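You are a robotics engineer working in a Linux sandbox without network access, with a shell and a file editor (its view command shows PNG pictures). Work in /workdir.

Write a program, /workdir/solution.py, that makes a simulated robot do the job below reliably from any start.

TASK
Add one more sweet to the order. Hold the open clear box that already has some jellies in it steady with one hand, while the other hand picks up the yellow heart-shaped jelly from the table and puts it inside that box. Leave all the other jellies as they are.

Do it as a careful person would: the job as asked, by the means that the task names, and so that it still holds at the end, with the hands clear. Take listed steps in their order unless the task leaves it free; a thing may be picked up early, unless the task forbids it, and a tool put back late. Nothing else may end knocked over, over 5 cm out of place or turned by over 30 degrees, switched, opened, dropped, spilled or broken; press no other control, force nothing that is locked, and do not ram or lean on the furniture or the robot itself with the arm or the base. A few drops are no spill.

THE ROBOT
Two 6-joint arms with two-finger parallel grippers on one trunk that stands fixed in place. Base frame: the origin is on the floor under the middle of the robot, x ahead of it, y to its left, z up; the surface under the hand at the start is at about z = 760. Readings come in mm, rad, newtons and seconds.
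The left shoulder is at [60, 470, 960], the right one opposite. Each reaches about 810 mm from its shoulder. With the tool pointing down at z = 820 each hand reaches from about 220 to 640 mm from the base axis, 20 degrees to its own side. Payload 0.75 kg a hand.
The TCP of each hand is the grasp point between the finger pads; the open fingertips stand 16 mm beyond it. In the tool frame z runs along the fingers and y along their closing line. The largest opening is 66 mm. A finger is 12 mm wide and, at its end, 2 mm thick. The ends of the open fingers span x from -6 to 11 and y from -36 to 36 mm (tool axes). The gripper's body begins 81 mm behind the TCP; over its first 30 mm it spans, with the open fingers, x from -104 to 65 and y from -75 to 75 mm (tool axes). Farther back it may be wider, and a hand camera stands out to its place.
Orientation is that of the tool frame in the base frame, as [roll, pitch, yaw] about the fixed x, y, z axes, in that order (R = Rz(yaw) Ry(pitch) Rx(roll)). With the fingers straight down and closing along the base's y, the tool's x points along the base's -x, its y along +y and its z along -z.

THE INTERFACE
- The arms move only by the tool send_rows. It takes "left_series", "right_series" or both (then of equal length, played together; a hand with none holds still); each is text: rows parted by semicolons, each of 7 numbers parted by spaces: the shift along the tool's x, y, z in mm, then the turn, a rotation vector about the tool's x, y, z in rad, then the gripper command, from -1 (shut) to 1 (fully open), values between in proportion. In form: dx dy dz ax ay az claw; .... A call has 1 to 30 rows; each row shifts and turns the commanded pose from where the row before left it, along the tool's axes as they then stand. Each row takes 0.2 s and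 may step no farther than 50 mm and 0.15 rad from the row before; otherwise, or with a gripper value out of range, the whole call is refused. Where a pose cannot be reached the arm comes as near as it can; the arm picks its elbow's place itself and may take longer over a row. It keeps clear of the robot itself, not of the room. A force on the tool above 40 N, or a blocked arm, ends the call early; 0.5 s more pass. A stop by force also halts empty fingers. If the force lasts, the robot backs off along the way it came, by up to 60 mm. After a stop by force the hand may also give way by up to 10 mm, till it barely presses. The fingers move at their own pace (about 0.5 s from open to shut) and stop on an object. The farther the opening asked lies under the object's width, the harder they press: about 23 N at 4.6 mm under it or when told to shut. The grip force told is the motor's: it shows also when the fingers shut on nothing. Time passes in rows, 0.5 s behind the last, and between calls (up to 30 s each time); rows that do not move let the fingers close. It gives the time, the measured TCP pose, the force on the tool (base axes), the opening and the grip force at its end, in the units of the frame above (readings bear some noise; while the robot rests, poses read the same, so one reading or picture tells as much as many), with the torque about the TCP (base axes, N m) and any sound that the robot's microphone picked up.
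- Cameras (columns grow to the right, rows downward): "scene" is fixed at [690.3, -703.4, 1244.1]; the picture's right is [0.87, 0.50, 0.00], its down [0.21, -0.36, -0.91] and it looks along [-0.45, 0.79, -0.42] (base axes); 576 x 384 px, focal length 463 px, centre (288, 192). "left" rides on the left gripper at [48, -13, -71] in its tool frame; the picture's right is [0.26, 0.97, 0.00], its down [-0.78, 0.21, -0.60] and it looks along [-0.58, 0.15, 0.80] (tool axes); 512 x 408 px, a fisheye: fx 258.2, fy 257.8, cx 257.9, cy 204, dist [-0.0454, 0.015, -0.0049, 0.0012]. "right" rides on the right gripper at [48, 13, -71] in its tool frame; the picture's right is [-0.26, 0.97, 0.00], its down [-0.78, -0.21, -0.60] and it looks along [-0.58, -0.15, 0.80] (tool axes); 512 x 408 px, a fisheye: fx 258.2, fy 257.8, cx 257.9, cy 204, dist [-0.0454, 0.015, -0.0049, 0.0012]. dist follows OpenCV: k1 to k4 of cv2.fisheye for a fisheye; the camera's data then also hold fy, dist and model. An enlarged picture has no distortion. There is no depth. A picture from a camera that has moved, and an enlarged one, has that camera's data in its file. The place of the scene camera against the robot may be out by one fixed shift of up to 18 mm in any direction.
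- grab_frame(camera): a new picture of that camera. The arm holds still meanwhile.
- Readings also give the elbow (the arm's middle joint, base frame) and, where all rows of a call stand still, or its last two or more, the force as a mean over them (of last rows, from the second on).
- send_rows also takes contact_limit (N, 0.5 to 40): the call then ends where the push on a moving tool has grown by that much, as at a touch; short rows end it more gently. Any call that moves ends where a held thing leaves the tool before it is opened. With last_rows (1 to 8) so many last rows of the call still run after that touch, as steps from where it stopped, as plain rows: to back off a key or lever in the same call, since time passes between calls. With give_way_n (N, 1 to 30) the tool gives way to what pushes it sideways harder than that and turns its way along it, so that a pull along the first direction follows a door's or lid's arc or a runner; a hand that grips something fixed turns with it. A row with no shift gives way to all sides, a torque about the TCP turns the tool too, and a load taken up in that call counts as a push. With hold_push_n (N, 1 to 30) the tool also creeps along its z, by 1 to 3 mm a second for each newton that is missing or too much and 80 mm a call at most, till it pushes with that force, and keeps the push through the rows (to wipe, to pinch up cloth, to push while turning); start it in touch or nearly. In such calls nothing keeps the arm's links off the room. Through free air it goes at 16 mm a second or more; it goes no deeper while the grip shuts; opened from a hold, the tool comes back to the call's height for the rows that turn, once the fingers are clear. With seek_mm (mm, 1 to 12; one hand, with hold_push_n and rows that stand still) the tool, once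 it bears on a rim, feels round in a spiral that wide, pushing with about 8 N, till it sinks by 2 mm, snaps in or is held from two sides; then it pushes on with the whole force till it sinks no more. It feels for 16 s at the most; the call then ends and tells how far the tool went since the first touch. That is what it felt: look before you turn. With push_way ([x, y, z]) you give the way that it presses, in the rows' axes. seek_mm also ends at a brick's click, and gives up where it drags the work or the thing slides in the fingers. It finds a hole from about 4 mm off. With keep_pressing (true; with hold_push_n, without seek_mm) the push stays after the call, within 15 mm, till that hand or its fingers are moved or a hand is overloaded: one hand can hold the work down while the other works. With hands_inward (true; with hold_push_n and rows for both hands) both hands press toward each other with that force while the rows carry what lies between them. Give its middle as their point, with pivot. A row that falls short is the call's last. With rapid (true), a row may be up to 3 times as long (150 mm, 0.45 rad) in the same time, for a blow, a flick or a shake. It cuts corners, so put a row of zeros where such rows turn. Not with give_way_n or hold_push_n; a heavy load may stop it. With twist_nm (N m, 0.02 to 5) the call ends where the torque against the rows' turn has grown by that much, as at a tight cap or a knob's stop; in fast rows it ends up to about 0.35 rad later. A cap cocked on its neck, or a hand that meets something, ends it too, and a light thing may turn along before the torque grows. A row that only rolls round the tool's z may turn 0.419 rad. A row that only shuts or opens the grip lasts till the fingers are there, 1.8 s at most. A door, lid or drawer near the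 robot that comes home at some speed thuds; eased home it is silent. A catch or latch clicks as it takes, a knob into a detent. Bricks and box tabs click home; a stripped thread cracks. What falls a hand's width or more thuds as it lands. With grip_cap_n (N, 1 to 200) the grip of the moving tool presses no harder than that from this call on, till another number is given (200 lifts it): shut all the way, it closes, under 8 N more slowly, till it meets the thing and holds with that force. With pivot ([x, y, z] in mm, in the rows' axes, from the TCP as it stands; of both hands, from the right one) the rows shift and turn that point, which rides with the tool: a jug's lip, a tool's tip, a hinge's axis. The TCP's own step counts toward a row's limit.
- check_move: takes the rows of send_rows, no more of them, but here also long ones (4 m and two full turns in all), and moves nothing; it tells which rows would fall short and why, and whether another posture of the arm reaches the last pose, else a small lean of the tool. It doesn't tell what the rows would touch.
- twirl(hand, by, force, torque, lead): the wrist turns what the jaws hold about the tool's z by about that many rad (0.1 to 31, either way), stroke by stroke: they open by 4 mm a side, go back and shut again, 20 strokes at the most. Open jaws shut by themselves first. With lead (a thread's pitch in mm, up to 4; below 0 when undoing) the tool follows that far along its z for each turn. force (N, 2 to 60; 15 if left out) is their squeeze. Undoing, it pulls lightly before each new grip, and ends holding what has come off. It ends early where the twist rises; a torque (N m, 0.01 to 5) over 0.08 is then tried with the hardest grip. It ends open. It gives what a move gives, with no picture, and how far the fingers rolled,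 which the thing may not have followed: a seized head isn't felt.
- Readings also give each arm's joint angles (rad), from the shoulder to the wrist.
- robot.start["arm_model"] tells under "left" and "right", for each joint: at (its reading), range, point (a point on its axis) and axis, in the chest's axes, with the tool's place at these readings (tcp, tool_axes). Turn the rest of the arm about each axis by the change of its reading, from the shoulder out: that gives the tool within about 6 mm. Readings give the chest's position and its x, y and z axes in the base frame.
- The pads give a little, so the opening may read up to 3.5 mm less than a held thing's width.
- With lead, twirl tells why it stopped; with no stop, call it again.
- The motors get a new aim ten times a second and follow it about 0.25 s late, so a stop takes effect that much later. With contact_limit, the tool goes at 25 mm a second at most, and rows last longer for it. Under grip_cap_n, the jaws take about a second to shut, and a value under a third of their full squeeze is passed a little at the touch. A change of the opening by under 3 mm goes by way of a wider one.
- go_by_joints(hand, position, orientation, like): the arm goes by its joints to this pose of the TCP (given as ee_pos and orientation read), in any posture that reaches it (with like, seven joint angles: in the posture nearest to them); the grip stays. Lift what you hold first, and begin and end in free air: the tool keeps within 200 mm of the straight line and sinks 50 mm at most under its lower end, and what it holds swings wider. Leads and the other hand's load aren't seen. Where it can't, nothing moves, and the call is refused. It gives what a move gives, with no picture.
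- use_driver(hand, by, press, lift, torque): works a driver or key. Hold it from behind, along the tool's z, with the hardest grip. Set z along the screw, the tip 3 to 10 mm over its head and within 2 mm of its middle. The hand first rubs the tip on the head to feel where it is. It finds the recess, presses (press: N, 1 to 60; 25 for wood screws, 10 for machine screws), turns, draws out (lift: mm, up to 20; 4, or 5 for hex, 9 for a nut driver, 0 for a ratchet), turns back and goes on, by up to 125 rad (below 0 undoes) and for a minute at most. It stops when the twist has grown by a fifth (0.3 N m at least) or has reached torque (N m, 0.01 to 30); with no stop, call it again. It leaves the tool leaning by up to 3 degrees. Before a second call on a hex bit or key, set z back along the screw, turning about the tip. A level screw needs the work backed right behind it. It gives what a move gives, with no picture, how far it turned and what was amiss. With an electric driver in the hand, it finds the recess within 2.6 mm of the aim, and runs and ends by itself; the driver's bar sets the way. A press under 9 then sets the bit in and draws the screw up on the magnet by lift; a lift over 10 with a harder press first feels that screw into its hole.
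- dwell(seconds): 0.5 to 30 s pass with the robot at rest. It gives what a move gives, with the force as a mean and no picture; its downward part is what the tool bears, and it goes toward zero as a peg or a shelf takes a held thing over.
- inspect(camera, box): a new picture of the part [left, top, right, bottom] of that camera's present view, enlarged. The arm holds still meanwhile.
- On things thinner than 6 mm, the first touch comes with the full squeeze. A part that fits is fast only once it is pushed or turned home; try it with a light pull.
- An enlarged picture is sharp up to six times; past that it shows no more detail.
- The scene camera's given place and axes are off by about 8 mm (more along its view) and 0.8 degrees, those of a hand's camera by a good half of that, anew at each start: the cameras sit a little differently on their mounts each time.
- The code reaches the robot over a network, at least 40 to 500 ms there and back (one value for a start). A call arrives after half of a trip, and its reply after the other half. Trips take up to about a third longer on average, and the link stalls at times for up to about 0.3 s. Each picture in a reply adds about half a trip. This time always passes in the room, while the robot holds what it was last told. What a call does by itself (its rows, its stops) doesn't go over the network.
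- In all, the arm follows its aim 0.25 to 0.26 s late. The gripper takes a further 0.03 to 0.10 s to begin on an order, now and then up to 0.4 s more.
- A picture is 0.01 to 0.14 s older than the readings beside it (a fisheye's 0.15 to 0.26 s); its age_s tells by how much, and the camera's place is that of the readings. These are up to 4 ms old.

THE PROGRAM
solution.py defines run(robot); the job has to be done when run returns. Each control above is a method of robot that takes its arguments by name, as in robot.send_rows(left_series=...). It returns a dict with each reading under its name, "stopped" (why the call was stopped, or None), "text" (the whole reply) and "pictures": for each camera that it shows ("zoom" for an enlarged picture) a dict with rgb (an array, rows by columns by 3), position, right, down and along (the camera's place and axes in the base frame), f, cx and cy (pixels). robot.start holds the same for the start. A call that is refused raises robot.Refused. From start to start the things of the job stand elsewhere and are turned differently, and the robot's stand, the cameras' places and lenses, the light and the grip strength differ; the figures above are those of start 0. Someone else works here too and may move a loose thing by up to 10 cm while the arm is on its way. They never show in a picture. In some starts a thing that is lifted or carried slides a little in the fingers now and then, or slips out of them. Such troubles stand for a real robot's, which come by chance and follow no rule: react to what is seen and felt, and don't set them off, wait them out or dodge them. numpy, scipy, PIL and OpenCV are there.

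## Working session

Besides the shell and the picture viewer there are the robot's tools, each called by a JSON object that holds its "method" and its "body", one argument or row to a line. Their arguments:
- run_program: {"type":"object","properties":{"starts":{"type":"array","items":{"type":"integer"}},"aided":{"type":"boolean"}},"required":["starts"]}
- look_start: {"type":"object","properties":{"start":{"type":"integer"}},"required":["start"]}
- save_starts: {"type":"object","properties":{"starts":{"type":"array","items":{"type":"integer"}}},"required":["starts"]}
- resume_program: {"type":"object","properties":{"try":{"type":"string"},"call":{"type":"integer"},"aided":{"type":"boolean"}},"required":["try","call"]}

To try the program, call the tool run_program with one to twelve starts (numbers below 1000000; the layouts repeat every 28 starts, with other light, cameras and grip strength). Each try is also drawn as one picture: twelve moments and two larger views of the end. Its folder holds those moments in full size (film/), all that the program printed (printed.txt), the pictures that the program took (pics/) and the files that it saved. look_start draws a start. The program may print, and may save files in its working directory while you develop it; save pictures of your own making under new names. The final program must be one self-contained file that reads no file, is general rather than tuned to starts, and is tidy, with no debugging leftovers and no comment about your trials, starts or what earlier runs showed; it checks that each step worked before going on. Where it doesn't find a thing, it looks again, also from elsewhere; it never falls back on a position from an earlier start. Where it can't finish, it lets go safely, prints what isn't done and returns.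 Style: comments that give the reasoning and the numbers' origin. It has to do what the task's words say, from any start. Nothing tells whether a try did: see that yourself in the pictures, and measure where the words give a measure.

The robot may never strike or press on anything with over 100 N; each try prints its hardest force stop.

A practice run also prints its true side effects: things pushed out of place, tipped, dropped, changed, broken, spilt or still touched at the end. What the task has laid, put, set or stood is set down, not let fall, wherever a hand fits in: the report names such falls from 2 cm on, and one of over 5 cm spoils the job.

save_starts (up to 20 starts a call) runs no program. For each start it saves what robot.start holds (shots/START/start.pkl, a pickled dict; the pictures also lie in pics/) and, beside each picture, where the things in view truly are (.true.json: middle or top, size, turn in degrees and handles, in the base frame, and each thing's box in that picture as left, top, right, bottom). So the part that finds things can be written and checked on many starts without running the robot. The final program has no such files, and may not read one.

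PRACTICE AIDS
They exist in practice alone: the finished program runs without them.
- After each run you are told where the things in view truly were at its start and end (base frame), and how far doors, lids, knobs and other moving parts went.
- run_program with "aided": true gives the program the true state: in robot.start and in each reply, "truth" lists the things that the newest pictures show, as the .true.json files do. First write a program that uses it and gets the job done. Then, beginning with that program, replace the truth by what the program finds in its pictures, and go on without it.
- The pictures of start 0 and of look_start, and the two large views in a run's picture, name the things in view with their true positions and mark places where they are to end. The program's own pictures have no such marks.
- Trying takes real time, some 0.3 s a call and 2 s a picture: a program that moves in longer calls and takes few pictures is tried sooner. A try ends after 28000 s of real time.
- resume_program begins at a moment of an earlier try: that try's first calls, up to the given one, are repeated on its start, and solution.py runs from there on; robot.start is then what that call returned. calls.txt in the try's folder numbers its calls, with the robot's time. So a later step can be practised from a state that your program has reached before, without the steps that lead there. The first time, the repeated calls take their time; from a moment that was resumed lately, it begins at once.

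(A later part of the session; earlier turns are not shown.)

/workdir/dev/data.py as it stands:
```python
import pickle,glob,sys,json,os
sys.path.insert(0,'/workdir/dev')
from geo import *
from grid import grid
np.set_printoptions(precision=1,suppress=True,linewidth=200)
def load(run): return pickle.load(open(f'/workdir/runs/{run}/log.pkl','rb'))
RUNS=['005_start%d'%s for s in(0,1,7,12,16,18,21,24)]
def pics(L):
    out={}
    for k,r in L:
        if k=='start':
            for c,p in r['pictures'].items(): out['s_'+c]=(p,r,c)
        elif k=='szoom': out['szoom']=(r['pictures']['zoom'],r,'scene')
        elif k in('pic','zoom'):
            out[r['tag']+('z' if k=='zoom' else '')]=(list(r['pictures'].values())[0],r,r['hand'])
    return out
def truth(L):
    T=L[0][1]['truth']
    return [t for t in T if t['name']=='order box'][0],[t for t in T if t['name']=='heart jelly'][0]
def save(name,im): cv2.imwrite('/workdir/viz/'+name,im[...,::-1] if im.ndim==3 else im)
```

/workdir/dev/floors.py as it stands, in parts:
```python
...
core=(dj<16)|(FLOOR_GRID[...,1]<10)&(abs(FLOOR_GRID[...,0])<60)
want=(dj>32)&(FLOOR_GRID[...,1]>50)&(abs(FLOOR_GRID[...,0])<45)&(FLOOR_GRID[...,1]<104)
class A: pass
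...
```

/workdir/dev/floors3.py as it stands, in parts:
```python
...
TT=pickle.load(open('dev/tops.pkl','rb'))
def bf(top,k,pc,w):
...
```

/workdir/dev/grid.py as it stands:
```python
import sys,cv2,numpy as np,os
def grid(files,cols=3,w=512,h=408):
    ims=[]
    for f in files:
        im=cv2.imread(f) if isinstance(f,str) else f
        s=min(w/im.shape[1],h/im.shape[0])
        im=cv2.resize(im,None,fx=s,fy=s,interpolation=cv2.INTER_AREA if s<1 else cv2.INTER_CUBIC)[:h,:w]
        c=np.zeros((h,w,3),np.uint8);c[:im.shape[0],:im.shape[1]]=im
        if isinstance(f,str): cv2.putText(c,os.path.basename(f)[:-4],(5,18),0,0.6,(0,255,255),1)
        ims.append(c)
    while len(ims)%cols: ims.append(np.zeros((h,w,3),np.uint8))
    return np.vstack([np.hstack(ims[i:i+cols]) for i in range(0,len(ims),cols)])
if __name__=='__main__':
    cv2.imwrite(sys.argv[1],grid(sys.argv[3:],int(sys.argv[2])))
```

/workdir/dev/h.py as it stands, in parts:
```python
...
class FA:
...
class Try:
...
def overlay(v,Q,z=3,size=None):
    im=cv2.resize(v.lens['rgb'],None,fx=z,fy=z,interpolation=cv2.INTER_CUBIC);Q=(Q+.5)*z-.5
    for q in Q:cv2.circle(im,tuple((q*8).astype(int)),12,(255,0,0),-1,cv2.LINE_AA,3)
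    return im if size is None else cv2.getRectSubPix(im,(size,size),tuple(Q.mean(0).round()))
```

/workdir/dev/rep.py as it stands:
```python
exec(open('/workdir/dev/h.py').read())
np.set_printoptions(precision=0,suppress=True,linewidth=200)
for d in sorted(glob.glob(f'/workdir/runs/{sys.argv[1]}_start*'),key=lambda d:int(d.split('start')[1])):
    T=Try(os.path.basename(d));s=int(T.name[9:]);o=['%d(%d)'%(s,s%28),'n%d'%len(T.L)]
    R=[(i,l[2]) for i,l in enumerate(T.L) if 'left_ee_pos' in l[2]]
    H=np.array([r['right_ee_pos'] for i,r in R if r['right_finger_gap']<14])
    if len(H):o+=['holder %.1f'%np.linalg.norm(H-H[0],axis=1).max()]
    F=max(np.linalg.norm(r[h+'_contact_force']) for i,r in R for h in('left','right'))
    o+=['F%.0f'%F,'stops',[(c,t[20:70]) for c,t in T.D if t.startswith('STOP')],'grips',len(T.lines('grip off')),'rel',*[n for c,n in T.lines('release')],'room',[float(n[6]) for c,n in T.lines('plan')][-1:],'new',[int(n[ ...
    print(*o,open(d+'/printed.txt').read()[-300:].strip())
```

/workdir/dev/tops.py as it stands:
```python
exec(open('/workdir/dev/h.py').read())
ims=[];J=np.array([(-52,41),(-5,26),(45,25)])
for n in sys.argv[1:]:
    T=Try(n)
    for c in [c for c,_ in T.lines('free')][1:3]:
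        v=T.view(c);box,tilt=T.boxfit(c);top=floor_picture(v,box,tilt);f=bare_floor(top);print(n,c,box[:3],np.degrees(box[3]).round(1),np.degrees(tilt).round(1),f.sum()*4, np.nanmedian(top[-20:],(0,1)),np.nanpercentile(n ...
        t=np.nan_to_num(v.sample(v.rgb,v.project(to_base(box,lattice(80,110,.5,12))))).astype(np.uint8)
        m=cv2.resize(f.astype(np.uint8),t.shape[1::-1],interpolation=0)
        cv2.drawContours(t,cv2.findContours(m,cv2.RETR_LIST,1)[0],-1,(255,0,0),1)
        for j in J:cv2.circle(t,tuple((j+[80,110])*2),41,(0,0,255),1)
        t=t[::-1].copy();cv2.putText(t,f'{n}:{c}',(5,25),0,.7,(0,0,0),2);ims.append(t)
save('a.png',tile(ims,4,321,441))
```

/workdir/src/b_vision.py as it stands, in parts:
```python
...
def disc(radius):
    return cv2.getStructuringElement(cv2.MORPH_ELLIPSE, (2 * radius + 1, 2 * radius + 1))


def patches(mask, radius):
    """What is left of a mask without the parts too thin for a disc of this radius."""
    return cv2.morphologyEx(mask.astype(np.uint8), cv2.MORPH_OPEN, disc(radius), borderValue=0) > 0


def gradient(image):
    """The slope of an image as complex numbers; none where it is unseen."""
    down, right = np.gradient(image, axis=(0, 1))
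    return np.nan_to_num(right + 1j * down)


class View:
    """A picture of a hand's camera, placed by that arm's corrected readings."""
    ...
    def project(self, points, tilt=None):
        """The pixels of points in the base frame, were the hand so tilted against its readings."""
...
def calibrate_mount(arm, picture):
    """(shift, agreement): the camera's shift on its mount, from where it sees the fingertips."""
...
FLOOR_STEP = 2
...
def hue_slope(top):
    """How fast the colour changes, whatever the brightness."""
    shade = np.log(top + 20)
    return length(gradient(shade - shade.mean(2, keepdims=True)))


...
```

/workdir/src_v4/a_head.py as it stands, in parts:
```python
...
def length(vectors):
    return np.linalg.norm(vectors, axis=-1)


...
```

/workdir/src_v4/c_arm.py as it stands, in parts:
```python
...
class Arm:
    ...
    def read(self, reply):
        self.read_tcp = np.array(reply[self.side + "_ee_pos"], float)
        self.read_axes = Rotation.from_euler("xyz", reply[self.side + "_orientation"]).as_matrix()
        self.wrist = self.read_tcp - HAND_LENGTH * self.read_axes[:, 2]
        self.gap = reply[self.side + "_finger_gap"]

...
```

```bash
cd /workdir && python dev/rep.py 025; cat runs/025_start202/dbg.txt | grep -v '] box' | tail -48; cat runs/025_start202/calls.txt | cut -c1-170 | tail -24
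```

```text
20(20) n62 holder 0.9 F34 stops [] grips 1 rel [24. 74. 20.] room [3.83] new [1196] 
200(4) n60 holder 0.9 F34 stops [] grips 1 rel [ 3. 62. 30.] room [0.7] new [1308] 
201(5) n60 holder 1.8 F33 stops [] grips 1 rel [16. 64. 23.] room [3.49] new [1244] 
202(6) n61 holder 1.8 F36 stops [(53, '2 (left hand): the force on the tool passed its li')] grips 1 rel [11. 66. 23.] room [0.57] new [1192] 
203(7) n61 holder 2.2 F31 stops [] grips 1 rel [29. 73. 18.] room [4.74] new [1276] 
204(8) n60 holder 0.8 F32 stops [] grips 1 rel [16. 66. 20.] room [2.69] new [1268] 
205(9) n60 holder 1.9 F33 stops [] grips 1 rel [28. 76. 20.] room [6.05] new [1236] 
206(10) n62 holder 1.3 F31 stops [] grips 1 rel [20. 65. 22.] room [-0.52] new [1256] 
207(11) n60 holder 1.8 F30 stops [] grips 1 rel [13. 65. 24.] room [1.8] new [1240] 
208(12) n63 holder 0.8 F35 stops [] grips 1 rel [17. 66. 18.] room [3.24] new [1232] 
209(13) n60 holder 2.1 F36 stops [] grips 1 rel [24. 72. 15.] room [3.54] new [1260] 
217(21) n71 holder 61.3 F36 stops [] grips 1 rel [12. 62. 31.] room [-1.38] new [1368] 
[2] free [ 424.3 -158.2  759.9] 0.47
[3]  go right [ 407.5 -147.4 1064.9] [ 0.3 -0.4 -2.1] reach 564.4 65.9
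[4] free [ 435.4 -148.1  764.3] 0.43
[5]  go right [ 433.3 -251.8  985.3] [-1.1  1.2 -1.4] reach 486.8 65.9
[7]  go right [ 432.7 -251.7  919.7] [ 1.  -1.1  3.5] reach 460.5 65.9
[9]  go right [ 432.7 -251.6  884.5] [-0.7  1.5  0.5] reach 450.7 65.9
[11]  go right [ 432.7 -251.3  854.2] [ 0.1 -0.7  0.6] reach 441.9 65.9
[13] fingers right 19.9
[14] fingers right 9.0
[19]  go left [ 394.7  -67.7 1038.7] [1.4 2.  1.7] reach 588.2 65.9
[20] free [ 430.5 -139.   763.5] 0.44
[20] plan [12.  64.  25.1] [ 1.2 18.6 88.9] 1.84 [-23.4 -19.1   3.1] [15.1 19.1 22. ]
[21]  go left [ 400.  150. 1020.] [ 0.7 -1.4 -5. ] reach 533.1 65.9
[23] heart [327.9 145.3 760.2] 259.76 1.0 0.87 [86.7 45.6 36.7 32.2]
[24]  go left [367.9 115.3 990.2] [-0.6  0.6  6.4] reach 524.2 65.9
[26]  go left [327.9 145.3 990.2] [-0.  -0.4 -3.8] reach 478.6 65.9
[27] grip 0.0 -85.4 72.24 15.07
[27] grip 0.0 94.6 73.07 23.41
[27] grip 0.0 5.11 35.63 23.09
[28]  go left [325.2 146.6 923.2] [-0.  -1.1  4.6] reach 449.8 65.9
[29] heart [326.2 142.8 766.4] 259.44 1.0 0.93 [93.3 41.1 46.7 32.2]
[30]  go left [323.5 144.2 849.4] [ 0.2 -0.6  0.6] reach 428.6 65.9
[31] heart [326.2 140.9 764.3] 259.62 1.0 1.0 [100.   43.3  51.1  45.6]
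[32]  go left [323.5 142.2 812.3] [-0.7  1.7 -1.6] reach 422.7 65.9
[33] heart [326.4 140.3 762.2] 258.99 1.0 0.98 [97.8 48.9 52.2 41.1]
[34]  go left [323.7 141.6 785.2] [-0.8  1.  -0.3] reach 422.4 65.9
[35] heart [326.8 139.4 761.5] 259.12 1.0 0.97 [96.7 52.2 51.1 40. ]
[35] grip off [ 0.  -2.3  0.4]
[36] fingers left 32.0
[37]  go left [322.8 141.9 920. ] [-1.5  2.5 -5.2] reach 447.9 31.6
[38] fingers left 31.6
[39] plan [12.  66.  25.2] [ 1.  18.1 88.9] 0.57 [-23.4 -19.1   3.3] [15.1 19.1 22.6]
[42]  go left [369.4 -79.4 934.2] [2.3 0.  5.1] reach 589.5 28.9
[44]  go left [372.7 -82.7 899.3] [0.2 0.4 0.9] reach 588.0 28.9
[46]  go left [376.  -85.7 864.2] [-1.7  1.4 -4.1] reach 588.0 28.9
[48]  go left [378.8 -88.4 829. ] [ 0.8 -2.   5.5] reach 587.8 28.9
[49]  go left [381.2 -90.3 799.2] [-0.7 -0.5 -2. ] reach 586.4 28.9
[49] release at [11.2 66.2 23.2]
[50] fingers left 46.0
[51]  go left [385.9 -94.4 847.1] [ -0.   1. -11.] reach 588.6 46.0
[52]  go left [385.9 -93.4 920. ] [-0.5  1.7  0.9] reach 590.1 46.0
[53] STOP stopped in row 2 (left hand): the force on the tool passed its limit at 40 N (the readings are from after the stop); the commanded pose is now the measured one
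[54] free [ 428.5 -144.4  764.3] 0.51
[54] new area 1192.0
[57]  go left [ 340.   234.9 1030. ] [ 1.7 -2.9 -6.7] reach 452.8 65.9
[58] fingers right 46.0
[59]  go right [ 434. -252.  920.] [-1.4 -0.6  0.5] reach 459.6 46.0
[60]  go right [ 340.  -235.1 1030. ] [2.2 0.8 4. ] reach 456.7 46.0
37 91.7 s send_rows
38 93.6 s send_rows
39 94.8 s dwell
40 102.2 s send_rows
41 108.8 s send_rows
42 111.6 s send_rows
43 111.8 s grab_frame
44 113.6 s send_rows
45 113.8 s grab_frame
46 115.9 s send_rows
47 116.1 s grab_frame
48 118.2 s send_rows
49 120.5 s send_rows
50 123.1 s send_rows
51 126.0 s send_rows
52 128.7 s send_rows
53 129.7 s send_rows
54 129.9 s grab_frame
55 137.6 s send_rows
56 144.3 s send_rows
57 146.8 s send_rows
58 148.9 s send_rows
59 151.2 s send_rows
60 154.9 s send_rows
```

{"method": "run_program", "body": {
  "starts": [1001,2314,5077,9130,17003,40411,88888,123457,314159,500026,777001,999983]
}}

```text
start 1001: the program ran to its end; ended at 163 s after 69 calls; force stops 0; side effects: none; picture: runs/026_start1001/film.png
truly, at the start (base frame, mm): order box middle [480.0, -197.0, 808.0], turned 55.0 degrees; heart jelly middle [480.0, 140.0, 769.0]; flower jelly middle [417.0, -216.0, 793.0]; swirl jelly middle [417.0, -216.0, 774.0]; daisy jelly middle [485.0, -146.0, 792.0]; flower jelly middle [456.0, -186.0, 772.0]; shell jelly middle [501.0, -216.0, 794.0]; star jelly middle [463.0, -246.0, 773.0]; heart jelly middle [485.0, -146.0, 772.0]; rose jelly middle [503.0, -217.0, 773.0]; dahlia jelly middle [533.0, -174.0, 773.0]; ring jelly middle [507.0, -280.0, 774.0]; daisy jelly middle [547.0, -248.0, 772.0]; flower jelly middle [577.0, -21.0, 794.0]; barcode sticker middle [590.0, -245.0, 806.0], turned 62.0 degrees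; flower jelly middle [578.0, -205.0, 772.0]
truly, at the end (base frame, mm): order box middle [473.0, -191.0, 808.0], turned 57.0 degrees; heart jelly middle [437.0, -149.0, 772.0]; flower jelly middle [411.0, -212.0, 793.0]; swirl jelly middle [412.0, -212.0, 774.0]; shell jelly middle [496.0, -208.0, 794.0]; star jelly middle [459.0, -239.0, 773.0]; flower jelly middle [451.0, -181.0, 772.0]; daisy jelly middle [476.0, -139.0, 792.0]; rose jelly middle [498.0, -209.0, 773.0]; heart jelly middle [476.0, -139.0, 772.0]; ring jelly middle [504.0, -271.0, 774.0]; dahlia jelly middle [526.0, -164.0, 773.0]; daisy jelly middle [544.0, -238.0, 772.0]; barcode sticker middle [586.0, -233.0, 806.0], turned 64.0 degrees; dessert fork middle [475.0, -405.0, 764.0], turned 76.0 degrees; flower jelly middle [572.0, -193.0, 772.0]

start 2314: the program ran to its end; ended at 142 s after 60 calls; force stops 0; side effects: none; picture: runs/026_start2314/film.png
truly, at the start (base frame, mm): order box middle [430.0, -47.0, 808.0], turned 55.0 degrees; heart jelly middle [425.0, 149.0, 769.0]; flower jelly middle [367.0, -66.0, 793.0]; swirl jelly middle [367.0, -66.0, 774.0]; shell jelly middle [451.0, -66.0, 794.0]; star jelly middle [413.0, -96.0, 773.0]; ring jelly middle [457.0, -130.0, 774.0]; flower jelly middle [406.0, -36.0, 772.0]; daisy jelly middle [435.0, 4.0, 792.0]; rose jelly middle [453.0, -67.0, 773.0]; barcode sticker middle [540.0, -95.0, 806.0], turned 62.0 degrees; dessert fork middle [425.0, -255.0, 764.0], turned 76.0 degrees; daisy jelly middle [497.0, -98.0, 772.0]; heart jelly middle [435.0, 4.0, 772.0]; flower jelly middle [527.0, 129.0, 794.0]; dahlia jelly middle [483.0, -24.0, 773.0]
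truly, at the end (base frame, mm): order box middle [430.0, -47.0, 808.0], turned 55.0 degrees; heart jelly middle [382.0, 20.0, 772.0]; dessert fork middle [425.0, -255.0, 764.0], turned 76.0 degrees; flower jelly middle [367.0, -65.0, 793.0]; star jelly middle [413.0, -95.0, 773.0]; ring jelly middle [457.0, -130.0, 774.0]; swirl jelly middle [367.0, -66.0, 774.0]; shell jelly middle [451.0, -65.0, 794.0]; crumpled tissue middle [508.0, -322.0, 772.0]; flower jelly middle [527.0, 129.0, 794.0]; rose jelly middle [453.0, -66.0, 773.0]; barcode sticker middle [540.0, -94.0, 806.0], turned 62.0 degrees; daisy jelly middle [497.0, -98.0, 772.0]; flower jelly middle [406.0, -35.0, 772.0]; ring jelly middle [527.0, 128.0, 774.0]; daisy jelly middle [435.0, 5.0, 792.0]

start 5077: the program ran to its end; ended at 153 s after 59 calls; force stops 0; side effects: none; picture: runs/026_start5077/film.png
truly, at the start (base frame, mm): order box middle [430.0, -47.0, 808.0], turned 55.0 degrees; heart jelly middle [403.0, 158.0, 769.0]; daisy jelly middle [435.0, 4.0, 792.0]; flower jelly middle [527.0, 129.0, 794.0]; heart jelly middle [435.0, 4.0, 772.0]; flower jelly middle [367.0, -66.0, 793.0]; flower jelly middle [406.0, -36.0, 772.0]; ring jelly middle [527.0, 128.0, 774.0]; shell jelly middle [545.0, 76.0, 794.0]; order box lid middle [619.0, 125.0, 870.0], turned 118.0 degrees; swirl jelly middle [367.0, -66.0, 774.0]; box lid middle [621.0, 119.0, 858.0], turned 116.0 degrees; shell jelly middle [451.0, -66.0, 794.0]; dahlia jelly middle [576.0, 150.0, 795.0]; ring jelly middle [545.0, 75.0, 774.0]; dahlia jelly middle [483.0, -24.0, 773.0]
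truly, at the end (base frame, mm): order box middle [429.0, -49.0, 808.0], turned 55.0 degrees; heart jelly middle [381.0, 14.0, 772.0]; dessert fork middle [425.0, -255.0, 764.0], turned 76.0 degrees; flower jelly middle [366.0, -68.0, 793.0]; ring jelly middle [457.0, -132.0, 774.0]; star jelly middle [413.0, -98.0, 773.0]; swirl jelly middle [367.0, -68.0, 774.0]; shell jelly middle [451.0, -67.0, 794.0]; crumpled tissue middle [509.0, -322.0, 772.0]; flower jelly middle [527.0, 129.0, 794.0]; rose jelly middle [453.0, -68.0, 773.0]; barcode sticker middle [540.0, -95.0, 806.0], turned 62.0 degrees; daisy jelly middle [497.0, -100.0, 772.0]; flower jelly middle [406.0, -38.0, 772.0]; ring jelly middle [527.0, 128.0, 774.0]; daisy jelly middle [434.0, 3.0, 792.0]

start 9130: the program ran to its end; ended at 150 s after 61 calls; force stops 0; side effects: none; picture: runs/026_start9130/film.png
truly, at the start (base frame, mm): order box middle [480.0, -97.0, 808.0], turned 55.0 degrees; heart jelly middle [471.0, 228.0, 769.0]; flower jelly middle [417.0, -116.0, 793.0]; swirl jelly middle [417.0, -116.0, 774.0]; star jelly middle [463.0, -146.0, 773.0]; shell jelly middle [501.0, -116.0, 794.0]; flower jelly middle [456.0, -86.0, 772.0]; daisy jelly middle [485.0, -46.0, 792.0]; rose jelly middle [503.0, -117.0, 773.0]; ring jelly middle [507.0, -180.0, 774.0]; heart jelly middle [485.0, -46.0, 772.0]; dahlia jelly middle [533.0, -74.0, 773.0]; daisy jelly middle [547.0, -148.0, 772.0]; dessert fork middle [475.0, -305.0, 764.0], turned 76.0 degrees; barcode sticker middle [590.0, -145.0, 806.0], turned 62.0 degrees; flower jelly middle [577.0, 79.0, 794.0]
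truly, at the end (base frame, mm): order box middle [480.0, -99.0, 808.0], turned 54.0 degrees; heart jelly middle [439.0, -44.0, 772.0]; flower jelly middle [417.0, -117.0, 793.0]; swirl jelly middle [418.0, -118.0, 774.0]; star jelly middle [464.0, -147.0, 773.0]; dessert fork middle [475.0, -305.0, 764.0], turned 76.0 degrees; shell jelly middle [502.0, -117.0, 794.0]; ring jelly middle [507.0, -181.0, 774.0]; flower jelly middle [457.0, -87.0, 772.0]; rose jelly middle [504.0, -118.0, 773.0]; daisy jelly middle [485.0, -47.0, 792.0]; daisy jelly middle [548.0, -150.0, 772.0]; barcode sticker middle [590.0, -147.0, 806.0], turned 62.0 degrees; heart jelly middle [485.0, -47.0, 772.0]; dahlia jelly middle [534.0, -75.0, 773.0]; crumpled tissue middle [558.0, -372.0, 772.0]

start 17003: the program ran to its end; ended at 142 s after 59 calls; force stops 0; side effects: none; picture: runs/026_start17003/film.png
truly, at the start (base frame, mm): order box middle [430.0, -47.0, 808.0], turned 55.0 degrees; heart jelly middle [392.0, 160.0, 769.0]; flower jelly middle [367.0, -66.0, 793.0]; swirl jelly middle [367.0, -66.0, 774.0]; shell jelly middle [451.0, -66.0, 794.0]; star jelly middle [413.0, -96.0, 773.0]; flower jelly middle [406.0, -36.0, 772.0]; daisy jelly middle [435.0, 4.0, 792.0]; rose jelly middle [453.0, -67.0, 773.0]; heart jelly middle [435.0, 4.0, 772.0]; ring jelly middle [457.0, -130.0, 774.0]; dahlia jelly middle [483.0, -24.0, 773.0]; daisy jelly middle [497.0, -98.0, 772.0]; barcode sticker middle [540.0, -95.0, 806.0], turned 62.0 degrees; dessert fork middle [425.0, -255.0, 764.0], turned 76.0 degrees; flower jelly middle [528.0, -55.0, 772.0]
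truly, at the end (base frame, mm): order box middle [431.0, -47.0, 808.0], turned 54.0 degrees; heart jelly middle [387.0, 28.0, 772.0]; dessert fork middle [425.0, -255.0, 764.0], turned 76.0 degrees; flower jelly middle [367.0, -66.0, 793.0]; ring jelly middle [455.0, -133.0, 774.0]; star jelly middle [412.0, -98.0, 773.0]; shell jelly middle [451.0, -68.0, 794.0]; swirl jelly middle [367.0, -67.0, 774.0]; crumpled tissue middle [508.0, -322.0, 772.0]; flower jelly middle [527.0, 129.0, 794.0]; rose jelly middle [453.0, -69.0, 773.0]; daisy jelly middle [496.0, -102.0, 772.0]; barcode sticker middle [541.0, -95.0, 806.0], turned 62.0 degrees; flower jelly middle [407.0, -37.0, 772.0]; ring jelly middle [527.0, 128.0, 774.0]; order box lid middle [619.0, 124.0, 870.0], turned 118.0 degrees

start 40411: the program ran to its end; ended at 159 s after 69 calls; force stops 0; side effects: none; picture: runs/026_start40411/film.png
truly, at the start (base frame, mm): order box middle [430.0, -47.0, 808.0], turned 55.0 degrees; heart jelly middle [392.0, 160.0, 769.0]; flower jelly middle [367.0, -66.0, 793.0]; swirl jelly middle [367.0, -66.0, 774.0]; star jelly middle [413.0, -96.0, 773.0]; shell jelly middle [451.0, -66.0, 794.0]; flower jelly middle [406.0, -36.0, 772.0]; ring jelly middle [457.0, -130.0, 774.0]; daisy jelly middle [435.0, 4.0, 792.0]; rose jelly middle [453.0, -67.0, 773.0]; dessert fork middle [425.0, -255.0, 764.0], turned 76.0 degrees; barcode sticker middle [540.0, -95.0, 806.0], turned 62.0 degrees; heart jelly middle [435.0, 4.0, 772.0]; daisy jelly middle [497.0, -98.0, 772.0]; flower jelly middle [527.0, 129.0, 794.0]; dahlia jelly middle [483.0, -24.0, 773.0]
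truly, at the end (base frame, mm): order box middle [431.0, -48.0, 808.0], turned 55.0 degrees; heart jelly middle [395.0, 11.0, 772.0]; dessert fork middle [425.0, -255.0, 764.0], turned 76.0 degrees; flower jelly middle [368.0, -67.0, 793.0]; star jelly middle [414.0, -97.0, 773.0]; ring jelly middle [458.0, -131.0, 774.0]; swirl jelly middle [368.0, -67.0, 774.0]; shell jelly middle [452.0, -67.0, 794.0]; crumpled tissue middle [508.0, -322.0, 772.0]; flower jelly middle [527.0, 129.0, 794.0]; rose jelly middle [454.0, -68.0, 773.0]; barcode sticker middle [541.0, -95.0, 806.0], turned 62.0 degrees; daisy jelly middle [498.0, -99.0, 772.0]; flower jelly middle [407.0, -37.0, 772.0]; ring jelly middle [527.0, 128.0, 774.0]; order box lid middle [619.0, 124.0, 870.0], turned 118.0 degrees

start 88888: the program ran to its end; ended at 150 s after 60 calls; force stops 0; side effects: none; picture: runs/026_start88888/film.png
truly, at the start (base frame, mm): order box middle [430.0, -147.0, 808.0], turned 55.0 degrees; heart jelly middle [310.0, 199.0, 769.0]; flower jelly middle [367.0, -166.0, 793.0]; swirl jelly middle [367.0, -166.0, 774.0]; shell jelly middle [451.0, -166.0, 794.0]; daisy jelly middle [435.0, -96.0, 792.0]; flower jelly middle [406.0, -136.0, 772.0]; star jelly middle [413.0, -196.0, 773.0]; heart jelly middle [435.0, -96.0, 772.0]; rose jelly middle [453.0, -167.0, 773.0]; ring jelly middle [457.0, -230.0, 774.0]; dahlia jelly middle [483.0, -124.0, 773.0]; flower jelly middle [527.0, 29.0, 794.0]; daisy jelly middle [497.0, -198.0, 772.0]; barcode sticker middle [540.0, -195.0, 806.0], turned 62.0 degrees; ring jelly middle [527.0, 28.0, 774.0]
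truly, at the end (base frame, mm): order box middle [431.0, -146.0, 808.0], turned 54.0 degrees; heart jelly middle [381.0, -107.0, 772.0]; flower jelly middle [368.0, -165.0, 793.0]; swirl jelly middle [368.0, -165.0, 774.0]; star jelly middle [415.0, -195.0, 773.0]; shell jelly middle [453.0, -165.0, 794.0]; ring jelly middle [458.0, -229.0, 774.0]; flower jelly middle [408.0, -135.0, 772.0]; rose jelly middle [455.0, -166.0, 773.0]; daisy jelly middle [436.0, -95.0, 792.0]; dessert fork middle [425.0, -355.0, 764.0], turned 76.0 degrees; barcode sticker middle [542.0, -194.0, 806.0], turned 62.0 degrees; daisy jelly middle [499.0, -197.0, 772.0]; heart jelly middle [436.0, -95.0, 772.0]; dahlia jelly middle [485.0, -123.0, 773.0]; flower jelly middle [529.0, -154.0, 772.0]

start 123457: the program ran to its end; ended at 141 s after 59 calls; force stops 0; side effects: none; picture: runs/026_start123457/film.png
truly, at the start (base frame, mm): order box middle [480.0, -97.0, 808.0], turned 55.0 degrees; heart jelly middle [462.0, 227.0, 769.0]; flower jelly middle [417.0, -116.0, 793.0]; swirl jelly middle [417.0, -116.0, 774.0]; flower jelly middle [456.0, -86.0, 772.0]; daisy jelly middle [485.0, -46.0, 792.0]; star jelly middle [463.0, -146.0, 773.0]; shell jelly middle [501.0, -116.0, 794.0]; flower jelly middle [577.0, 79.0, 794.0]; heart jelly middle [485.0, -46.0, 772.0]; rose jelly middle [503.0, -117.0, 773.0]; ring jelly middle [577.0, 78.0, 774.0]; ring jelly middle [507.0, -180.0, 774.0]; shell jelly middle [595.0, 25.0, 794.0]; dahlia jelly middle [626.0, 99.0, 795.0]; order box lid middle [669.0, 74.0, 870.0], turned 118.0 degrees
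truly, at the end (base frame, mm): order box middle [480.0, -98.0, 808.0], turned 55.0 degrees; heart jelly middle [436.0, -54.0, 772.0]; flower jelly middle [417.0, -117.0, 793.0]; swirl jelly middle [417.0, -117.0, 774.0]; star jelly middle [463.0, -147.0, 773.0]; shell jelly middle [501.0, -116.0, 794.0]; dessert fork middle [475.0, -305.0, 764.0], turned 76.0 degrees; ring jelly middle [507.0, -181.0, 774.0]; flower jelly middle [456.0, -87.0, 772.0]; rose jelly middle [503.0, -117.0, 773.0]; daisy jelly middle [484.0, -46.0, 792.0]; daisy jelly middle [548.0, -148.0, 772.0]; barcode sticker middle [590.0, -146.0, 806.0], turned 62.0 degrees; heart jelly middle [485.0, -47.0, 772.0]; dahlia jelly middle [533.0, -75.0, 773.0]; crumpled tissue middle [558.0, -372.0, 772.0]

start 314159: the program ran to its end; ended at 158 s after 62 calls; force stops 0; side effects: none; picture: runs/026_start314159/film.png
truly, at the start (base frame, mm): order box middle [480.0, -97.0, 808.0], turned 55.0 degrees; heart jelly middle [388.0, 146.0, 769.0]; flower jelly middle [417.0, -116.0, 793.0]; star jelly middle [463.0, -146.0, 773.0]; dessert fork middle [475.0, -305.0, 764.0], turned 76.0 degrees; shell jelly middle [501.0, -116.0, 794.0]; ring jelly middle [507.0, -180.0, 774.0]; swirl jelly middle [417.0, -116.0, 774.0]; rose jelly middle [503.0, -117.0, 773.0]; flower jelly middle [456.0, -86.0, 772.0]; barcode sticker middle [590.0, -145.0, 806.0], turned 62.0 degrees; daisy jelly middle [547.0, -148.0, 772.0]; daisy jelly middle [485.0, -46.0, 792.0]; crumpled tissue middle [558.0, -372.0, 772.0]; heart jelly middle [485.0, -46.0, 772.0]; dahlia jelly middle [533.0, -74.0, 773.0]
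truly, at the end (base frame, mm): order box middle [481.0, -98.0, 808.0], turned 54.0 degrees; heart jelly middle [438.0, -44.0, 772.0]; flower jelly middle [418.0, -116.0, 793.0]; swirl jelly middle [418.0, -116.0, 774.0]; star jelly middle [464.0, -147.0, 773.0]; dessert fork middle [475.0, -305.0, 764.0], turned 76.0 degrees; shell jelly middle [502.0, -116.0, 794.0]; ring jelly middle [508.0, -181.0, 774.0]; flower jelly middle [458.0, -86.0, 772.0]; rose jelly middle [504.0, -117.0, 773.0]; daisy jelly middle [486.0, -46.0, 792.0]; daisy jelly middle [548.0, -149.0, 772.0]; barcode sticker middle [591.0, -146.0, 806.0], turned 62.0 degrees; heart jelly middle [486.0, -47.0, 772.0]; dahlia jelly middle [535.0, -74.0, 773.0]; crumpled tissue middle [558.0, -372.0, 772.0]

start 500026: the program ran to its end; ended at 155 s after 60 calls; force stops 0; side effects: none; picture: runs/026_start500026/film.png
truly, at the start (base frame, mm): order box middle [480.0, -97.0, 808.0], turned 55.0 degrees; heart jelly middle [471.0, 228.0, 769.0]; flower jelly middle [417.0, -116.0, 793.0]; swirl jelly middle [417.0, -116.0, 774.0]; daisy jelly middle [485.0, -46.0, 792.0]; flower jelly middle [456.0, -86.0, 772.0]; shell jelly middle [501.0, -116.0, 794.0]; star jelly middle [463.0, -146.0, 773.0]; heart jelly middle [485.0, -46.0, 772.0]; rose jelly middle [503.0, -117.0, 773.0]; ring jelly middle [507.0, -180.0, 774.0]; dahlia jelly middle [533.0, -74.0, 773.0]; daisy jelly middle [547.0, -148.0, 772.0]; barcode sticker middle [590.0, -145.0, 806.0], turned 62.0 degrees; flower jelly middle [578.0, -105.0, 772.0]; dessert fork middle [475.0, -305.0, 764.0], turned 76.0 degrees
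truly, at the end (base frame, mm): order box middle [480.0, -98.0, 808.0], turned 54.0 degrees; heart jelly middle [436.0, -41.0, 772.0]; flower jelly middle [417.0, -116.0, 793.0]; swirl jelly middle [417.0, -117.0, 774.0]; star jelly middle [463.0, -147.0, 773.0]; dessert fork middle [475.0, -305.0, 764.0], turned 76.0 degrees; shell jelly middle [502.0, -116.0, 794.0]; ring jelly middle [507.0, -181.0, 774.0]; flower jelly middle [457.0, -86.0, 772.0]; rose jelly middle [503.0, -118.0, 773.0]; daisy jelly middle [485.0, -46.0, 792.0]; daisy jelly middle [548.0, -149.0, 772.0]; barcode sticker middle [590.0, -146.0, 806.0], turned 62.0 degrees; heart jelly middle [485.0, -46.0, 772.0]; dahlia jelly middle [534.0, -74.0, 773.0]; crumpled tissue middle [558.0, -372.0, 772.0]

start 777001: the program ran to its end; ended at 146 s after 59 calls; force stops 0; side effects: none; picture: runs/026_start777001/film.png
truly, at the start (base frame, mm): order box middle [480.0, -97.0, 808.0], turned 55.0 degrees; heart jelly middle [382.0, 149.0, 769.0]; flower jelly middle [417.0, -116.0, 793.0]; swirl jelly middle [417.0, -116.0, 774.0]; flower jelly middle [456.0, -86.0, 772.0]; star jelly middle [463.0, -146.0, 773.0]; daisy jelly middle [485.0, -46.0, 792.0]; shell jelly middle [501.0, -116.0, 794.0]; heart jelly middle [485.0, -46.0, 772.0]; rose jelly middle [503.0, -117.0, 773.0]; ring jelly middle [507.0, -180.0, 774.0]; flower jelly middle [577.0, 79.0, 794.0]; dahlia jelly middle [533.0, -74.0, 773.0]; dessert fork middle [475.0, -305.0, 764.0], turned 76.0 degrees; daisy jelly middle [547.0, -148.0, 772.0]; ring jelly middle [577.0, 78.0, 774.0]
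truly, at the end (base frame, mm): order box middle [479.0, -97.0, 808.0], turned 55.0 degrees; heart jelly middle [437.0, -39.0, 772.0]; flower jelly middle [417.0, -116.0, 793.0]; swirl jelly middle [417.0, -117.0, 774.0]; star jelly middle [463.0, -147.0, 773.0]; dessert fork middle [475.0, -305.0, 764.0], turned 76.0 degrees; shell jelly middle [501.0, -116.0, 794.0]; ring jelly middle [506.0, -181.0, 774.0]; flower jelly middle [456.0, -87.0, 772.0]; rose jelly middle [503.0, -118.0, 773.0]; daisy jelly middle [484.0, -46.0, 792.0]; daisy jelly middle [547.0, -150.0, 772.0]; barcode sticker middle [590.0, -145.0, 806.0], turned 62.0 degrees; heart jelly middle [485.0, -47.0, 772.0]; dahlia jelly middle [533.0, -75.0, 773.0]; crumpled tissue middle [558.0, -372.0, 772.0]

start 999983: the program ran to its end; ended at 154 s after 59 calls; force stops 0; side effects: none; picture: runs/026_start999983/film.png
truly, at the start (base frame, mm): order box middle [430.0, -47.0, 808.0], turned 55.0 degrees; heart jelly middle [315.0, 195.0, 769.0]; flower jelly middle [367.0, -66.0, 793.0]; shell jelly middle [451.0, -66.0, 794.0]; swirl jelly middle [367.0, -66.0, 774.0]; star jelly middle [413.0, -96.0, 773.0]; daisy jelly middle [435.0, 4.0, 792.0]; flower jelly middle [406.0, -36.0, 772.0]; rose jelly middle [453.0, -67.0, 773.0]; ring jelly middle [457.0, -130.0, 774.0]; heart jelly middle [435.0, 4.0, 772.0]; barcode sticker middle [540.0, -95.0, 806.0], turned 62.0 degrees; daisy jelly middle [497.0, -98.0, 772.0]; dahlia jelly middle [483.0, -24.0, 773.0]; flower jelly middle [527.0, 129.0, 794.0]; flower jelly middle [528.0, -55.0, 772.0]
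truly, at the end (base frame, mm): order box middle [431.0, -47.0, 808.0], turned 55.0 degrees; heart jelly middle [355.0, -15.0, 772.0]; dessert fork middle [425.0, -255.0, 764.0], turned 76.0 degrees; flower jelly middle [368.0, -66.0, 793.0]; star jelly middle [414.0, -96.0, 773.0]; ring jelly middle [458.0, -130.0, 774.0]; swirl jelly middle [368.0, -66.0, 774.0]; shell jelly middle [452.0, -66.0, 794.0]; crumpled tissue middle [508.0, -322.0, 772.0]; flower jelly middle [527.0, 129.0, 794.0]; rose jelly middle [454.0, -67.0, 773.0]; barcode sticker middle [541.0, -94.0, 806.0], turned 62.0 degrees; daisy jelly middle [499.0, -98.0, 772.0]; flower jelly middle [407.0, -36.0, 772.0]; ring jelly middle [527.0, 128.0, 774.0]; daisy jelly middle [436.0, 4.0, 792.0]
```

```bash
cd /workdir && python dev/rep.py 026; cat runs/026_start40411/dbg.txt | grep -v '] box' | sed -n 1,200p | cut -c1-110 | grep -v ' go right'; python dev/tops.py 026_999983 026_40411 026_17003 026_88888 >/dev/null
```

```text
1001(21) n70 holder 59.3 F35 stops [] grips 1 rel [13. 63. 34.] room [-1.43] new [1276] 
2314(18) n61 holder 0.7 F35 stops [] grips 1 rel [16. 75. 25.] room [6.69] new [1216] 
5077(9) n60 holder 1.3 F34 stops [] grips 1 rel [28. 74. 18.] room [5.41] new [1256] 
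9130(2) n62 holder 2.1 F33 stops [] grips 1 rel [17. 68. 18.] room [2.58] new [1220] 
17003(7) n60 holder 1.7 F30 stops [] grips 1 rel [23. 76. 15.] room [3.0] new [1240] 
40411(7) n70 holder 1.7 F29 stops [] grips 1 rel [24. 77. 22.] room [5.46] new [1236] 
88888(16) n61 holder 2.0 F33 stops [] grips 1 rel [ 8. 66. 29.] room [1.5] new [1308] 
123457(5) n60 holder 2.1 F32 stops [] grips 1 rel [16. 63. 24.] room [2.98] new [1232] 
314159(27) n63 holder 1.0 F32 stops [] grips 1 rel [20. 67. 19.] room [1.39] new [1228] 
500026(2) n61 holder 1.1 F34 stops [] grips 1 rel [16. 65. 20.] room [3.06] new [1220] 
777001(1) n60 holder 1.6 F33 stops [] grips 1 rel [16. 67. 20.] room [3.19] new [1240] 
999983(19) n60 holder 1.6 F33 stops [] grips 1 rel [-20.  80.  18.] room [2.34] new [1312] 
[0] mount left [3.8 2.4 2.4] 0.97
[0] mount right [-3.5  1.6 -0.4] 0.67
[2] mount right [-3.2  1.8 -1.1] 0.67
[4] mount right [-3.4  1.9 -0.5] 0.6
[6] mount right [-3.6  2.3 -0.7] 0.75
[8] mount right [-3.8  1.6 -0.3] 0.65
[9]  go left [ 340.  235. 1030.] [ 1.3 -1.1 -1.5] reach 455.5 65.9
[12] free [431.3 -52.6 762.5] 0.45
[14] free [424.7 -47.2 764.8] 0.42
[23] fingers right 20.2
[24] fingers right 9.0
[29]  go left [ 402.2   -0.6 1053.4] [-0.3  0.8  0.3] reach 588.1 65.9
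[30] free [437.2 -41.  763.8] 0.43
[30] plan [24.  76.  17.6] [-8.  0. 86.] 4.03 [-23.4 -19.1   3.1] [15.1 19.1 22. ]
[31]  go left [ 400.  150. 1020.] [ 1.  -1.5 -3. ] reach 534.9 65.9
[33] heart [398.9 166.  761. ] 128.86 1.0 1.0 [100.   40.   38.9  33.3]
[34]  go left [438.9 136.  991. ] [-1.9  1.7  1.6] reach 553.7 65.9
[36]  go left [398.9 166.  991. ] [ 1.8 -1.9 -2.3] reach 512.4 65.9
[37] grip 0.0 54.6 7.84 15.07
[37] grip 0.0 -36.12 -9.88 15.05
[37] grip 0.0 -125.4 -1.72 23.41
[37] grip 0.0 143.88 -10.97 23.09
[38]  go left [401.7 167.2 924. ] [-0.1  1.2  4.2] reach 484.3 65.9
[39] heart [400.5 166.5 762.1] 127.9 1.0 0.97 [96.7 41.1 40.  35.6]
[40]  go left [403.3 167.6 845.1] [-0.5 -0.4 -1. ] reach 465.9 65.9
[41] heart [398.1 162.9 760.9] 127.4 1.0 0.97 [96.7 45.6 38.9 46.7]
[42]  go left [400.9 164.1 808.9] [-0.1 -2.8  1. ] reach 460.9 65.9
[43] heart [397.  161.2 760.5] 127.3 1.0 0.97 [96.7 96.7 48.9 47.8]
[44]  go left [399.8 162.4 783.5] [-0.   0.4  1.1] reach 458.0 65.9
[45] heart [396.3 160.1 760.1] 127.81 1.0 0.92 [92.2 52.2 92.2 41.1]
[45] grip off [-1.6 -0.4  1.5]
[46] fingers left 31.7
[47]  go left [397.8 163.  920. ] [ 0.5  2.3 -4.8] reach 483.8 31.7
[48] fingers left 31.7
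[49] plan [24.  78.  19.1] [-8.  0. 86.] 5.46 [-25.  -19.1   4.6] [13.5 19.1 23.6]
[51]  go left [381.4  16.6 929.6] [1.8 0.6 4.7] reach 590.0 31.7
[53]  go left [382.   17.6 894.9] [ 0.3  0.2 -2.6] reach 577.6 31.7
[55]  go left [382.2  18.8 859.2] [0.7 0.1 2.7] reach 571.4 31.7
[57]  go left [383.1  19.5 823.8] [-0.6 -0.6  0.2] reach 565.3 31.7
[58]  go left [384.   20.6 793.9] [ 0.8 -0.6  3.4] reach 564.9 31.7
[58] release at [23.9 77.1 22.5]
[59] fingers left 45.8
[60]  go left [390.   16.7 847.3] [ -2.6   2.1 -13.1] reach 575.2 45.8
[61]  go left [387.5  18.8 920. ] [0.7 0.2 0.6] reach 587.2 45.8
[62]  go left [ 410.3    2.9 1055.8] [-0.4  2.   3.4] reach 590.1 65.9
[63] free [437.8 -39.9 763.1] 0.47
[63] new area 1236.0
[66]  go left [ 340.  235. 1030.] [-2.4 -0.3  2.7] reach 452.0 65.9
[67] fingers right 46.1
```

View /workdir/viz/a.png

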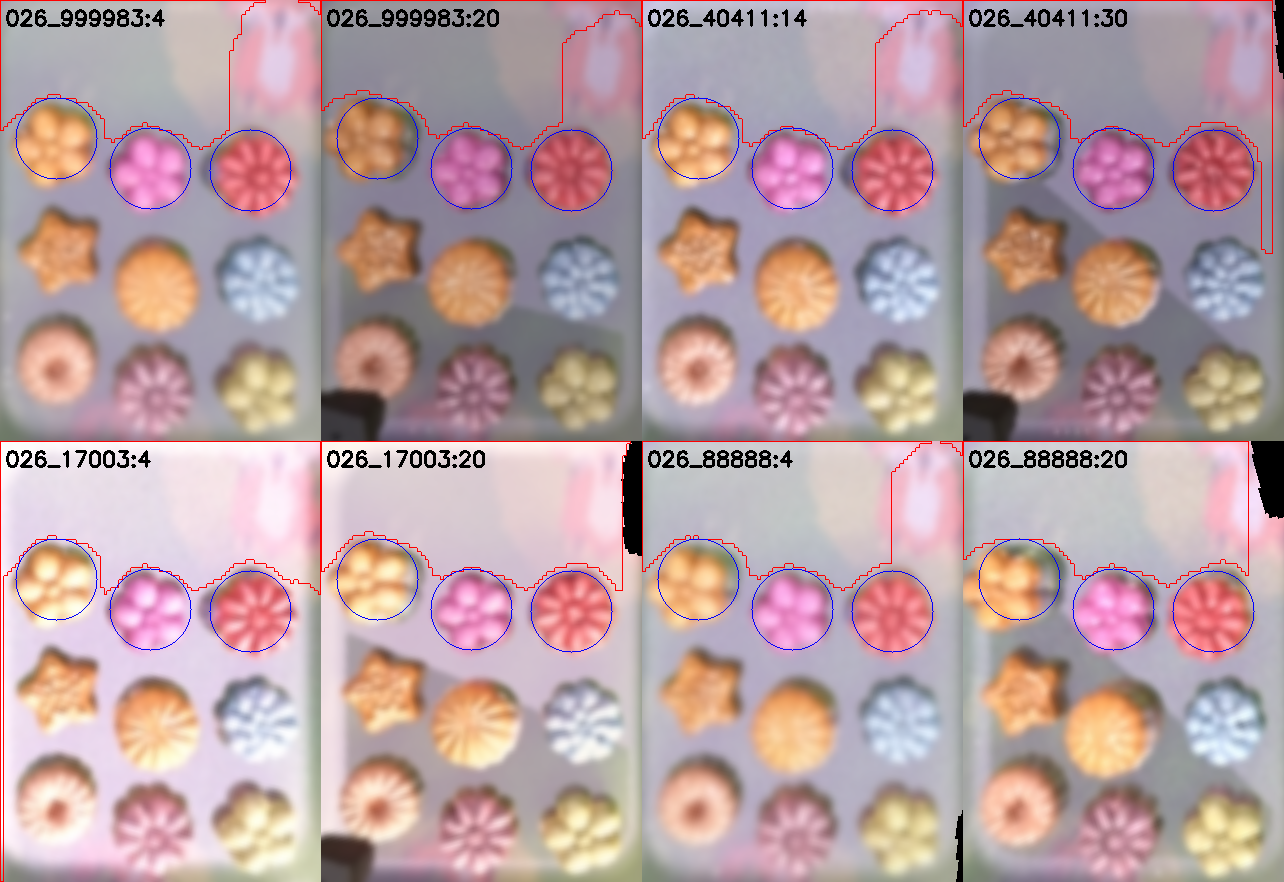

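```bash
cd /workdir && rm dev/floors.pkl dev/tops.pkl && sed -i 's/(abs(FLOOR_GRID\[...,0\])<45)/(abs(FLOOR_GRID[...,0])<64)/' dev/floors.py && python - <<'EOF'
s=open('dev/floors3.py').read()
i=s.index("def bf(")
s=s[:i]+'''def bf(top,k,k2,w):
    shade = np.log(top + 20)
    s=w*length(gradient(shade))+hue_slope(top)
    s=s/np.percentile(s[np.isfinite(top[...,0])],85)
    marks=s>k
    if k2: marks&=ndimage.maximum_filter(s,7)>k2
    smooth = cv2.morphologyEx(marks.astype(np.uint8), cv2.MORPH_CLOSE, disc(2)) == 0
    labels, _ = ndimage.label(smooth)
    wide = np.bincount(labels.ravel()) * FLOOR_STEP ** 2 > 1500
    free = np.isfinite(top[..., 0]) & ~patches(~(smooth & wide[labels]), 6)
    return np.minimum.accumulate(free[::-1])[::-1]
print(len(D),[n for n,_ in P])
for w in (.2,.5,1):
  for k,k2 in ((.4,0),(.5,0),(.55,0),(.6,0),(.4,.7),(.4,.85),(.33,.8)):
        out=[]
        for n,_ in P:
            R=[]
            for top in TT[n]:
                seen=np.minimum.accumulate(np.isfinite(top[::-1,:,0]))[::-1]
                fr=bf(top,k,k2,w);R.append(((fr&want).sum()/(want&seen).sum()<.92,(fr&(dj<16)).sum()*4>150))
            out.append('%d/%d'%tuple(np.sum(R,0)))
        print('%.1f %.2f %.2f'%(w,k,k2),' '.join('%6s'%o for o in out))
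'''
open('dev/floors3.py','w').write(s)
EOF
python dev/floors3.py
cat > dev/t_mount.py <<'EOF'
exec(open('/workdir/dev/h.py').read())
ims=[]
for n,h,c in [('026_40411','right',0),('026_40411','right',4),('026_40411','left',0)]:
    T=Try(n);r=T.L[c][2];rd=[l[2] for l in T.L[:c+1] if h+'_ee_pos' in l[2]][-1];a=FA(rd,h);p=r['pictures'][h]
    sh,ag=calibrate_mount(a,p);v=View(p,a)
    edges = np.array([[[7.5, 1.6, 16], [11.6, 10.4, -4]], [[-2.5, 0, 16], [7.5, 0, 16]],[[-14.1, 3, -20], [-2.5, 0, 16]]]) + [0, a.gap / 2, 0]
    edges = np.vstack([edges, edges[:, ::-1] * [1, -1, 1]]);share = np.linspace(0.15, 0.85, 10)[:, None, None]
    P = edges[:, 0] + share * (edges[:, 1] - edges[:, 0])
    Q=v.project((P - sh) @ a.read_axes.T + a.read_tcp, np.zeros(3)).reshape(-1,2)
    im=overlay(v,Q,4,1000)[330:670];ims.append(im)
save('a.png',np.vstack(ims))
EOF
python dev/t_mount.py; cat runs/0{18,19,2}*/dbg.txt | grep '^\[0\] mount' | awk '{print $NF}' | sort | uniq -c | tr '\n' ';'
```

```text
170 ['plain', 'dark', 'bright', 'noise5', 'noise10', 'blur1', 'blur2', 'sharp', 'warm', 'cold', 'sat', 'desat', 'contrast', 'flat']
0.2 0.40 0.00   31/0   36/0   11/0   40/0   74/0   27/0   29/2   30/0   31/0   29/0   20/0   36/0   41/0   26/0
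0.2 0.50 0.00    2/0    3/0    0/0    2/0   19/0    2/0    0/4    1/0    0/0    1/0    0/0    1/0    3/0    0/0
0.2 0.55 0.00    0/0    0/0    0/0    0/0    5/0    0/0    0/5    0/0    0/0    0/0    0/0    0/0    0/0    0/0
0.2 0.60 0.00    0/0    0/0    0/1    0/1    0/0    0/4   0/13    0/0    0/0    0/0    0/0    0/1    0/0    0/0
0.2 0.40 0.70    0/0    1/0    0/0    2/0   13/0    0/0    0/3    0/0    0/0    0/0    0/0    0/0    2/0    0/0
0.2 0.40 0.85    0/0    0/0    0/0    0/0    0/0    0/0   0/16    0/0    0/0    0/0    0/0    0/0    0/0    0/0
0.2 0.33 0.80    0/0    0/0    0/0    0/0    2/0    0/0    0/3    0/0    0/0    0/0    0/0    0/0    0/0    0/0
0.5 0.40 0.00   27/0   35/0   12/0   33/0   54/0   26/0   22/1   19/0   30/0   22/0   22/0   22/0   36/0   20/0
0.5 0.50 0.00    0/0    0/0    0/0    1/0    8/0    0/0    0/4    0/0    0/0    0/0    0/0    0/0    0/0    0/0
0.5 0.55 0.00    0/0    0/0    0/1    0/0    2/0    0/0   0/12    0/0    0/0    0/0    0/0    0/0    0/0    0/1
0.5 0.60 0.00    0/2    0/1    0/6    0/1    0/1    0/8   0/22    0/1    0/2    0/2    0/1    0/2    0/1    0/2
0.5 0.40 0.70    0/0    0/0    0/0    0/0    2/0    0/0    0/1    0/0    0/0    0/0    0/0    0/0    0/0    0/0
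0.5 0.40 0.85    0/0    0/0    0/0    0/0    0/0    0/2   0/10    0/0    0/0    0/0    0/0    0/0    0/0    0/0
0.5 0.33 0.80    0/0    0/0    0/0    0/0    0/0    0/0    0/2    0/0    0/0    0/0    0/0    0/0    0/0    0/0
1.0 0.40 0.00   14/0   20/0    6/0   26/0   41/0   23/0   14/0    8/0   19/0   14/0   18/0   14/0   25/0   11/0
1.0 0.50 0.00    0/0    0/0    0/0    0/0    2/0    0/0    0/5    0/0    0/0    0/0    0/0    0/0    0/0    0/0
1.0 0.55 0.00    0/0    0/0    0/3    0/0    1/0    0/6   0/15    0/0    0/0    0/1    0/0    0/1    0/0    0/1
1.0 0.60 0.00    0/2    0/2   0/12    0/1    0/1   0/12   0/37    0/1    0/3    0/2    0/2    0/4    0/2    0/2
1.0 0.40 0.70    0/0    0/0    0/0    0/0    1/0    0/0    0/3    0/0    0/0    0/0    0/0    0/0    0/0    0/0
1.0 0.40 0.85    0/0    0/0    0/1    0/0    0/0    0/4   0/18    0/0    0/0    0/1    0/0    0/0    0/0    0/0
1.0 0.33 0.80    0/0    0/0    0/0    0/0    0/0    0/0    0/2    0/0    0/0    0/0    0/0    0/0    0/0    0/0
    mount right [-3.5  1.6 -0.4] 0.67
    mount right [-3.4  1.9 -0.5] 0.6
    mount left [3.8 2.4 2.4] 0.97
      2 0.67;      1 0.77;      3 0.8;      1 0.83;      2 0.85;      2 0.87;      7 0.88;      3 0.92;      7 0.93;      6 0.95;     20 0.97;     48 0.98;     49 1.0;
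```

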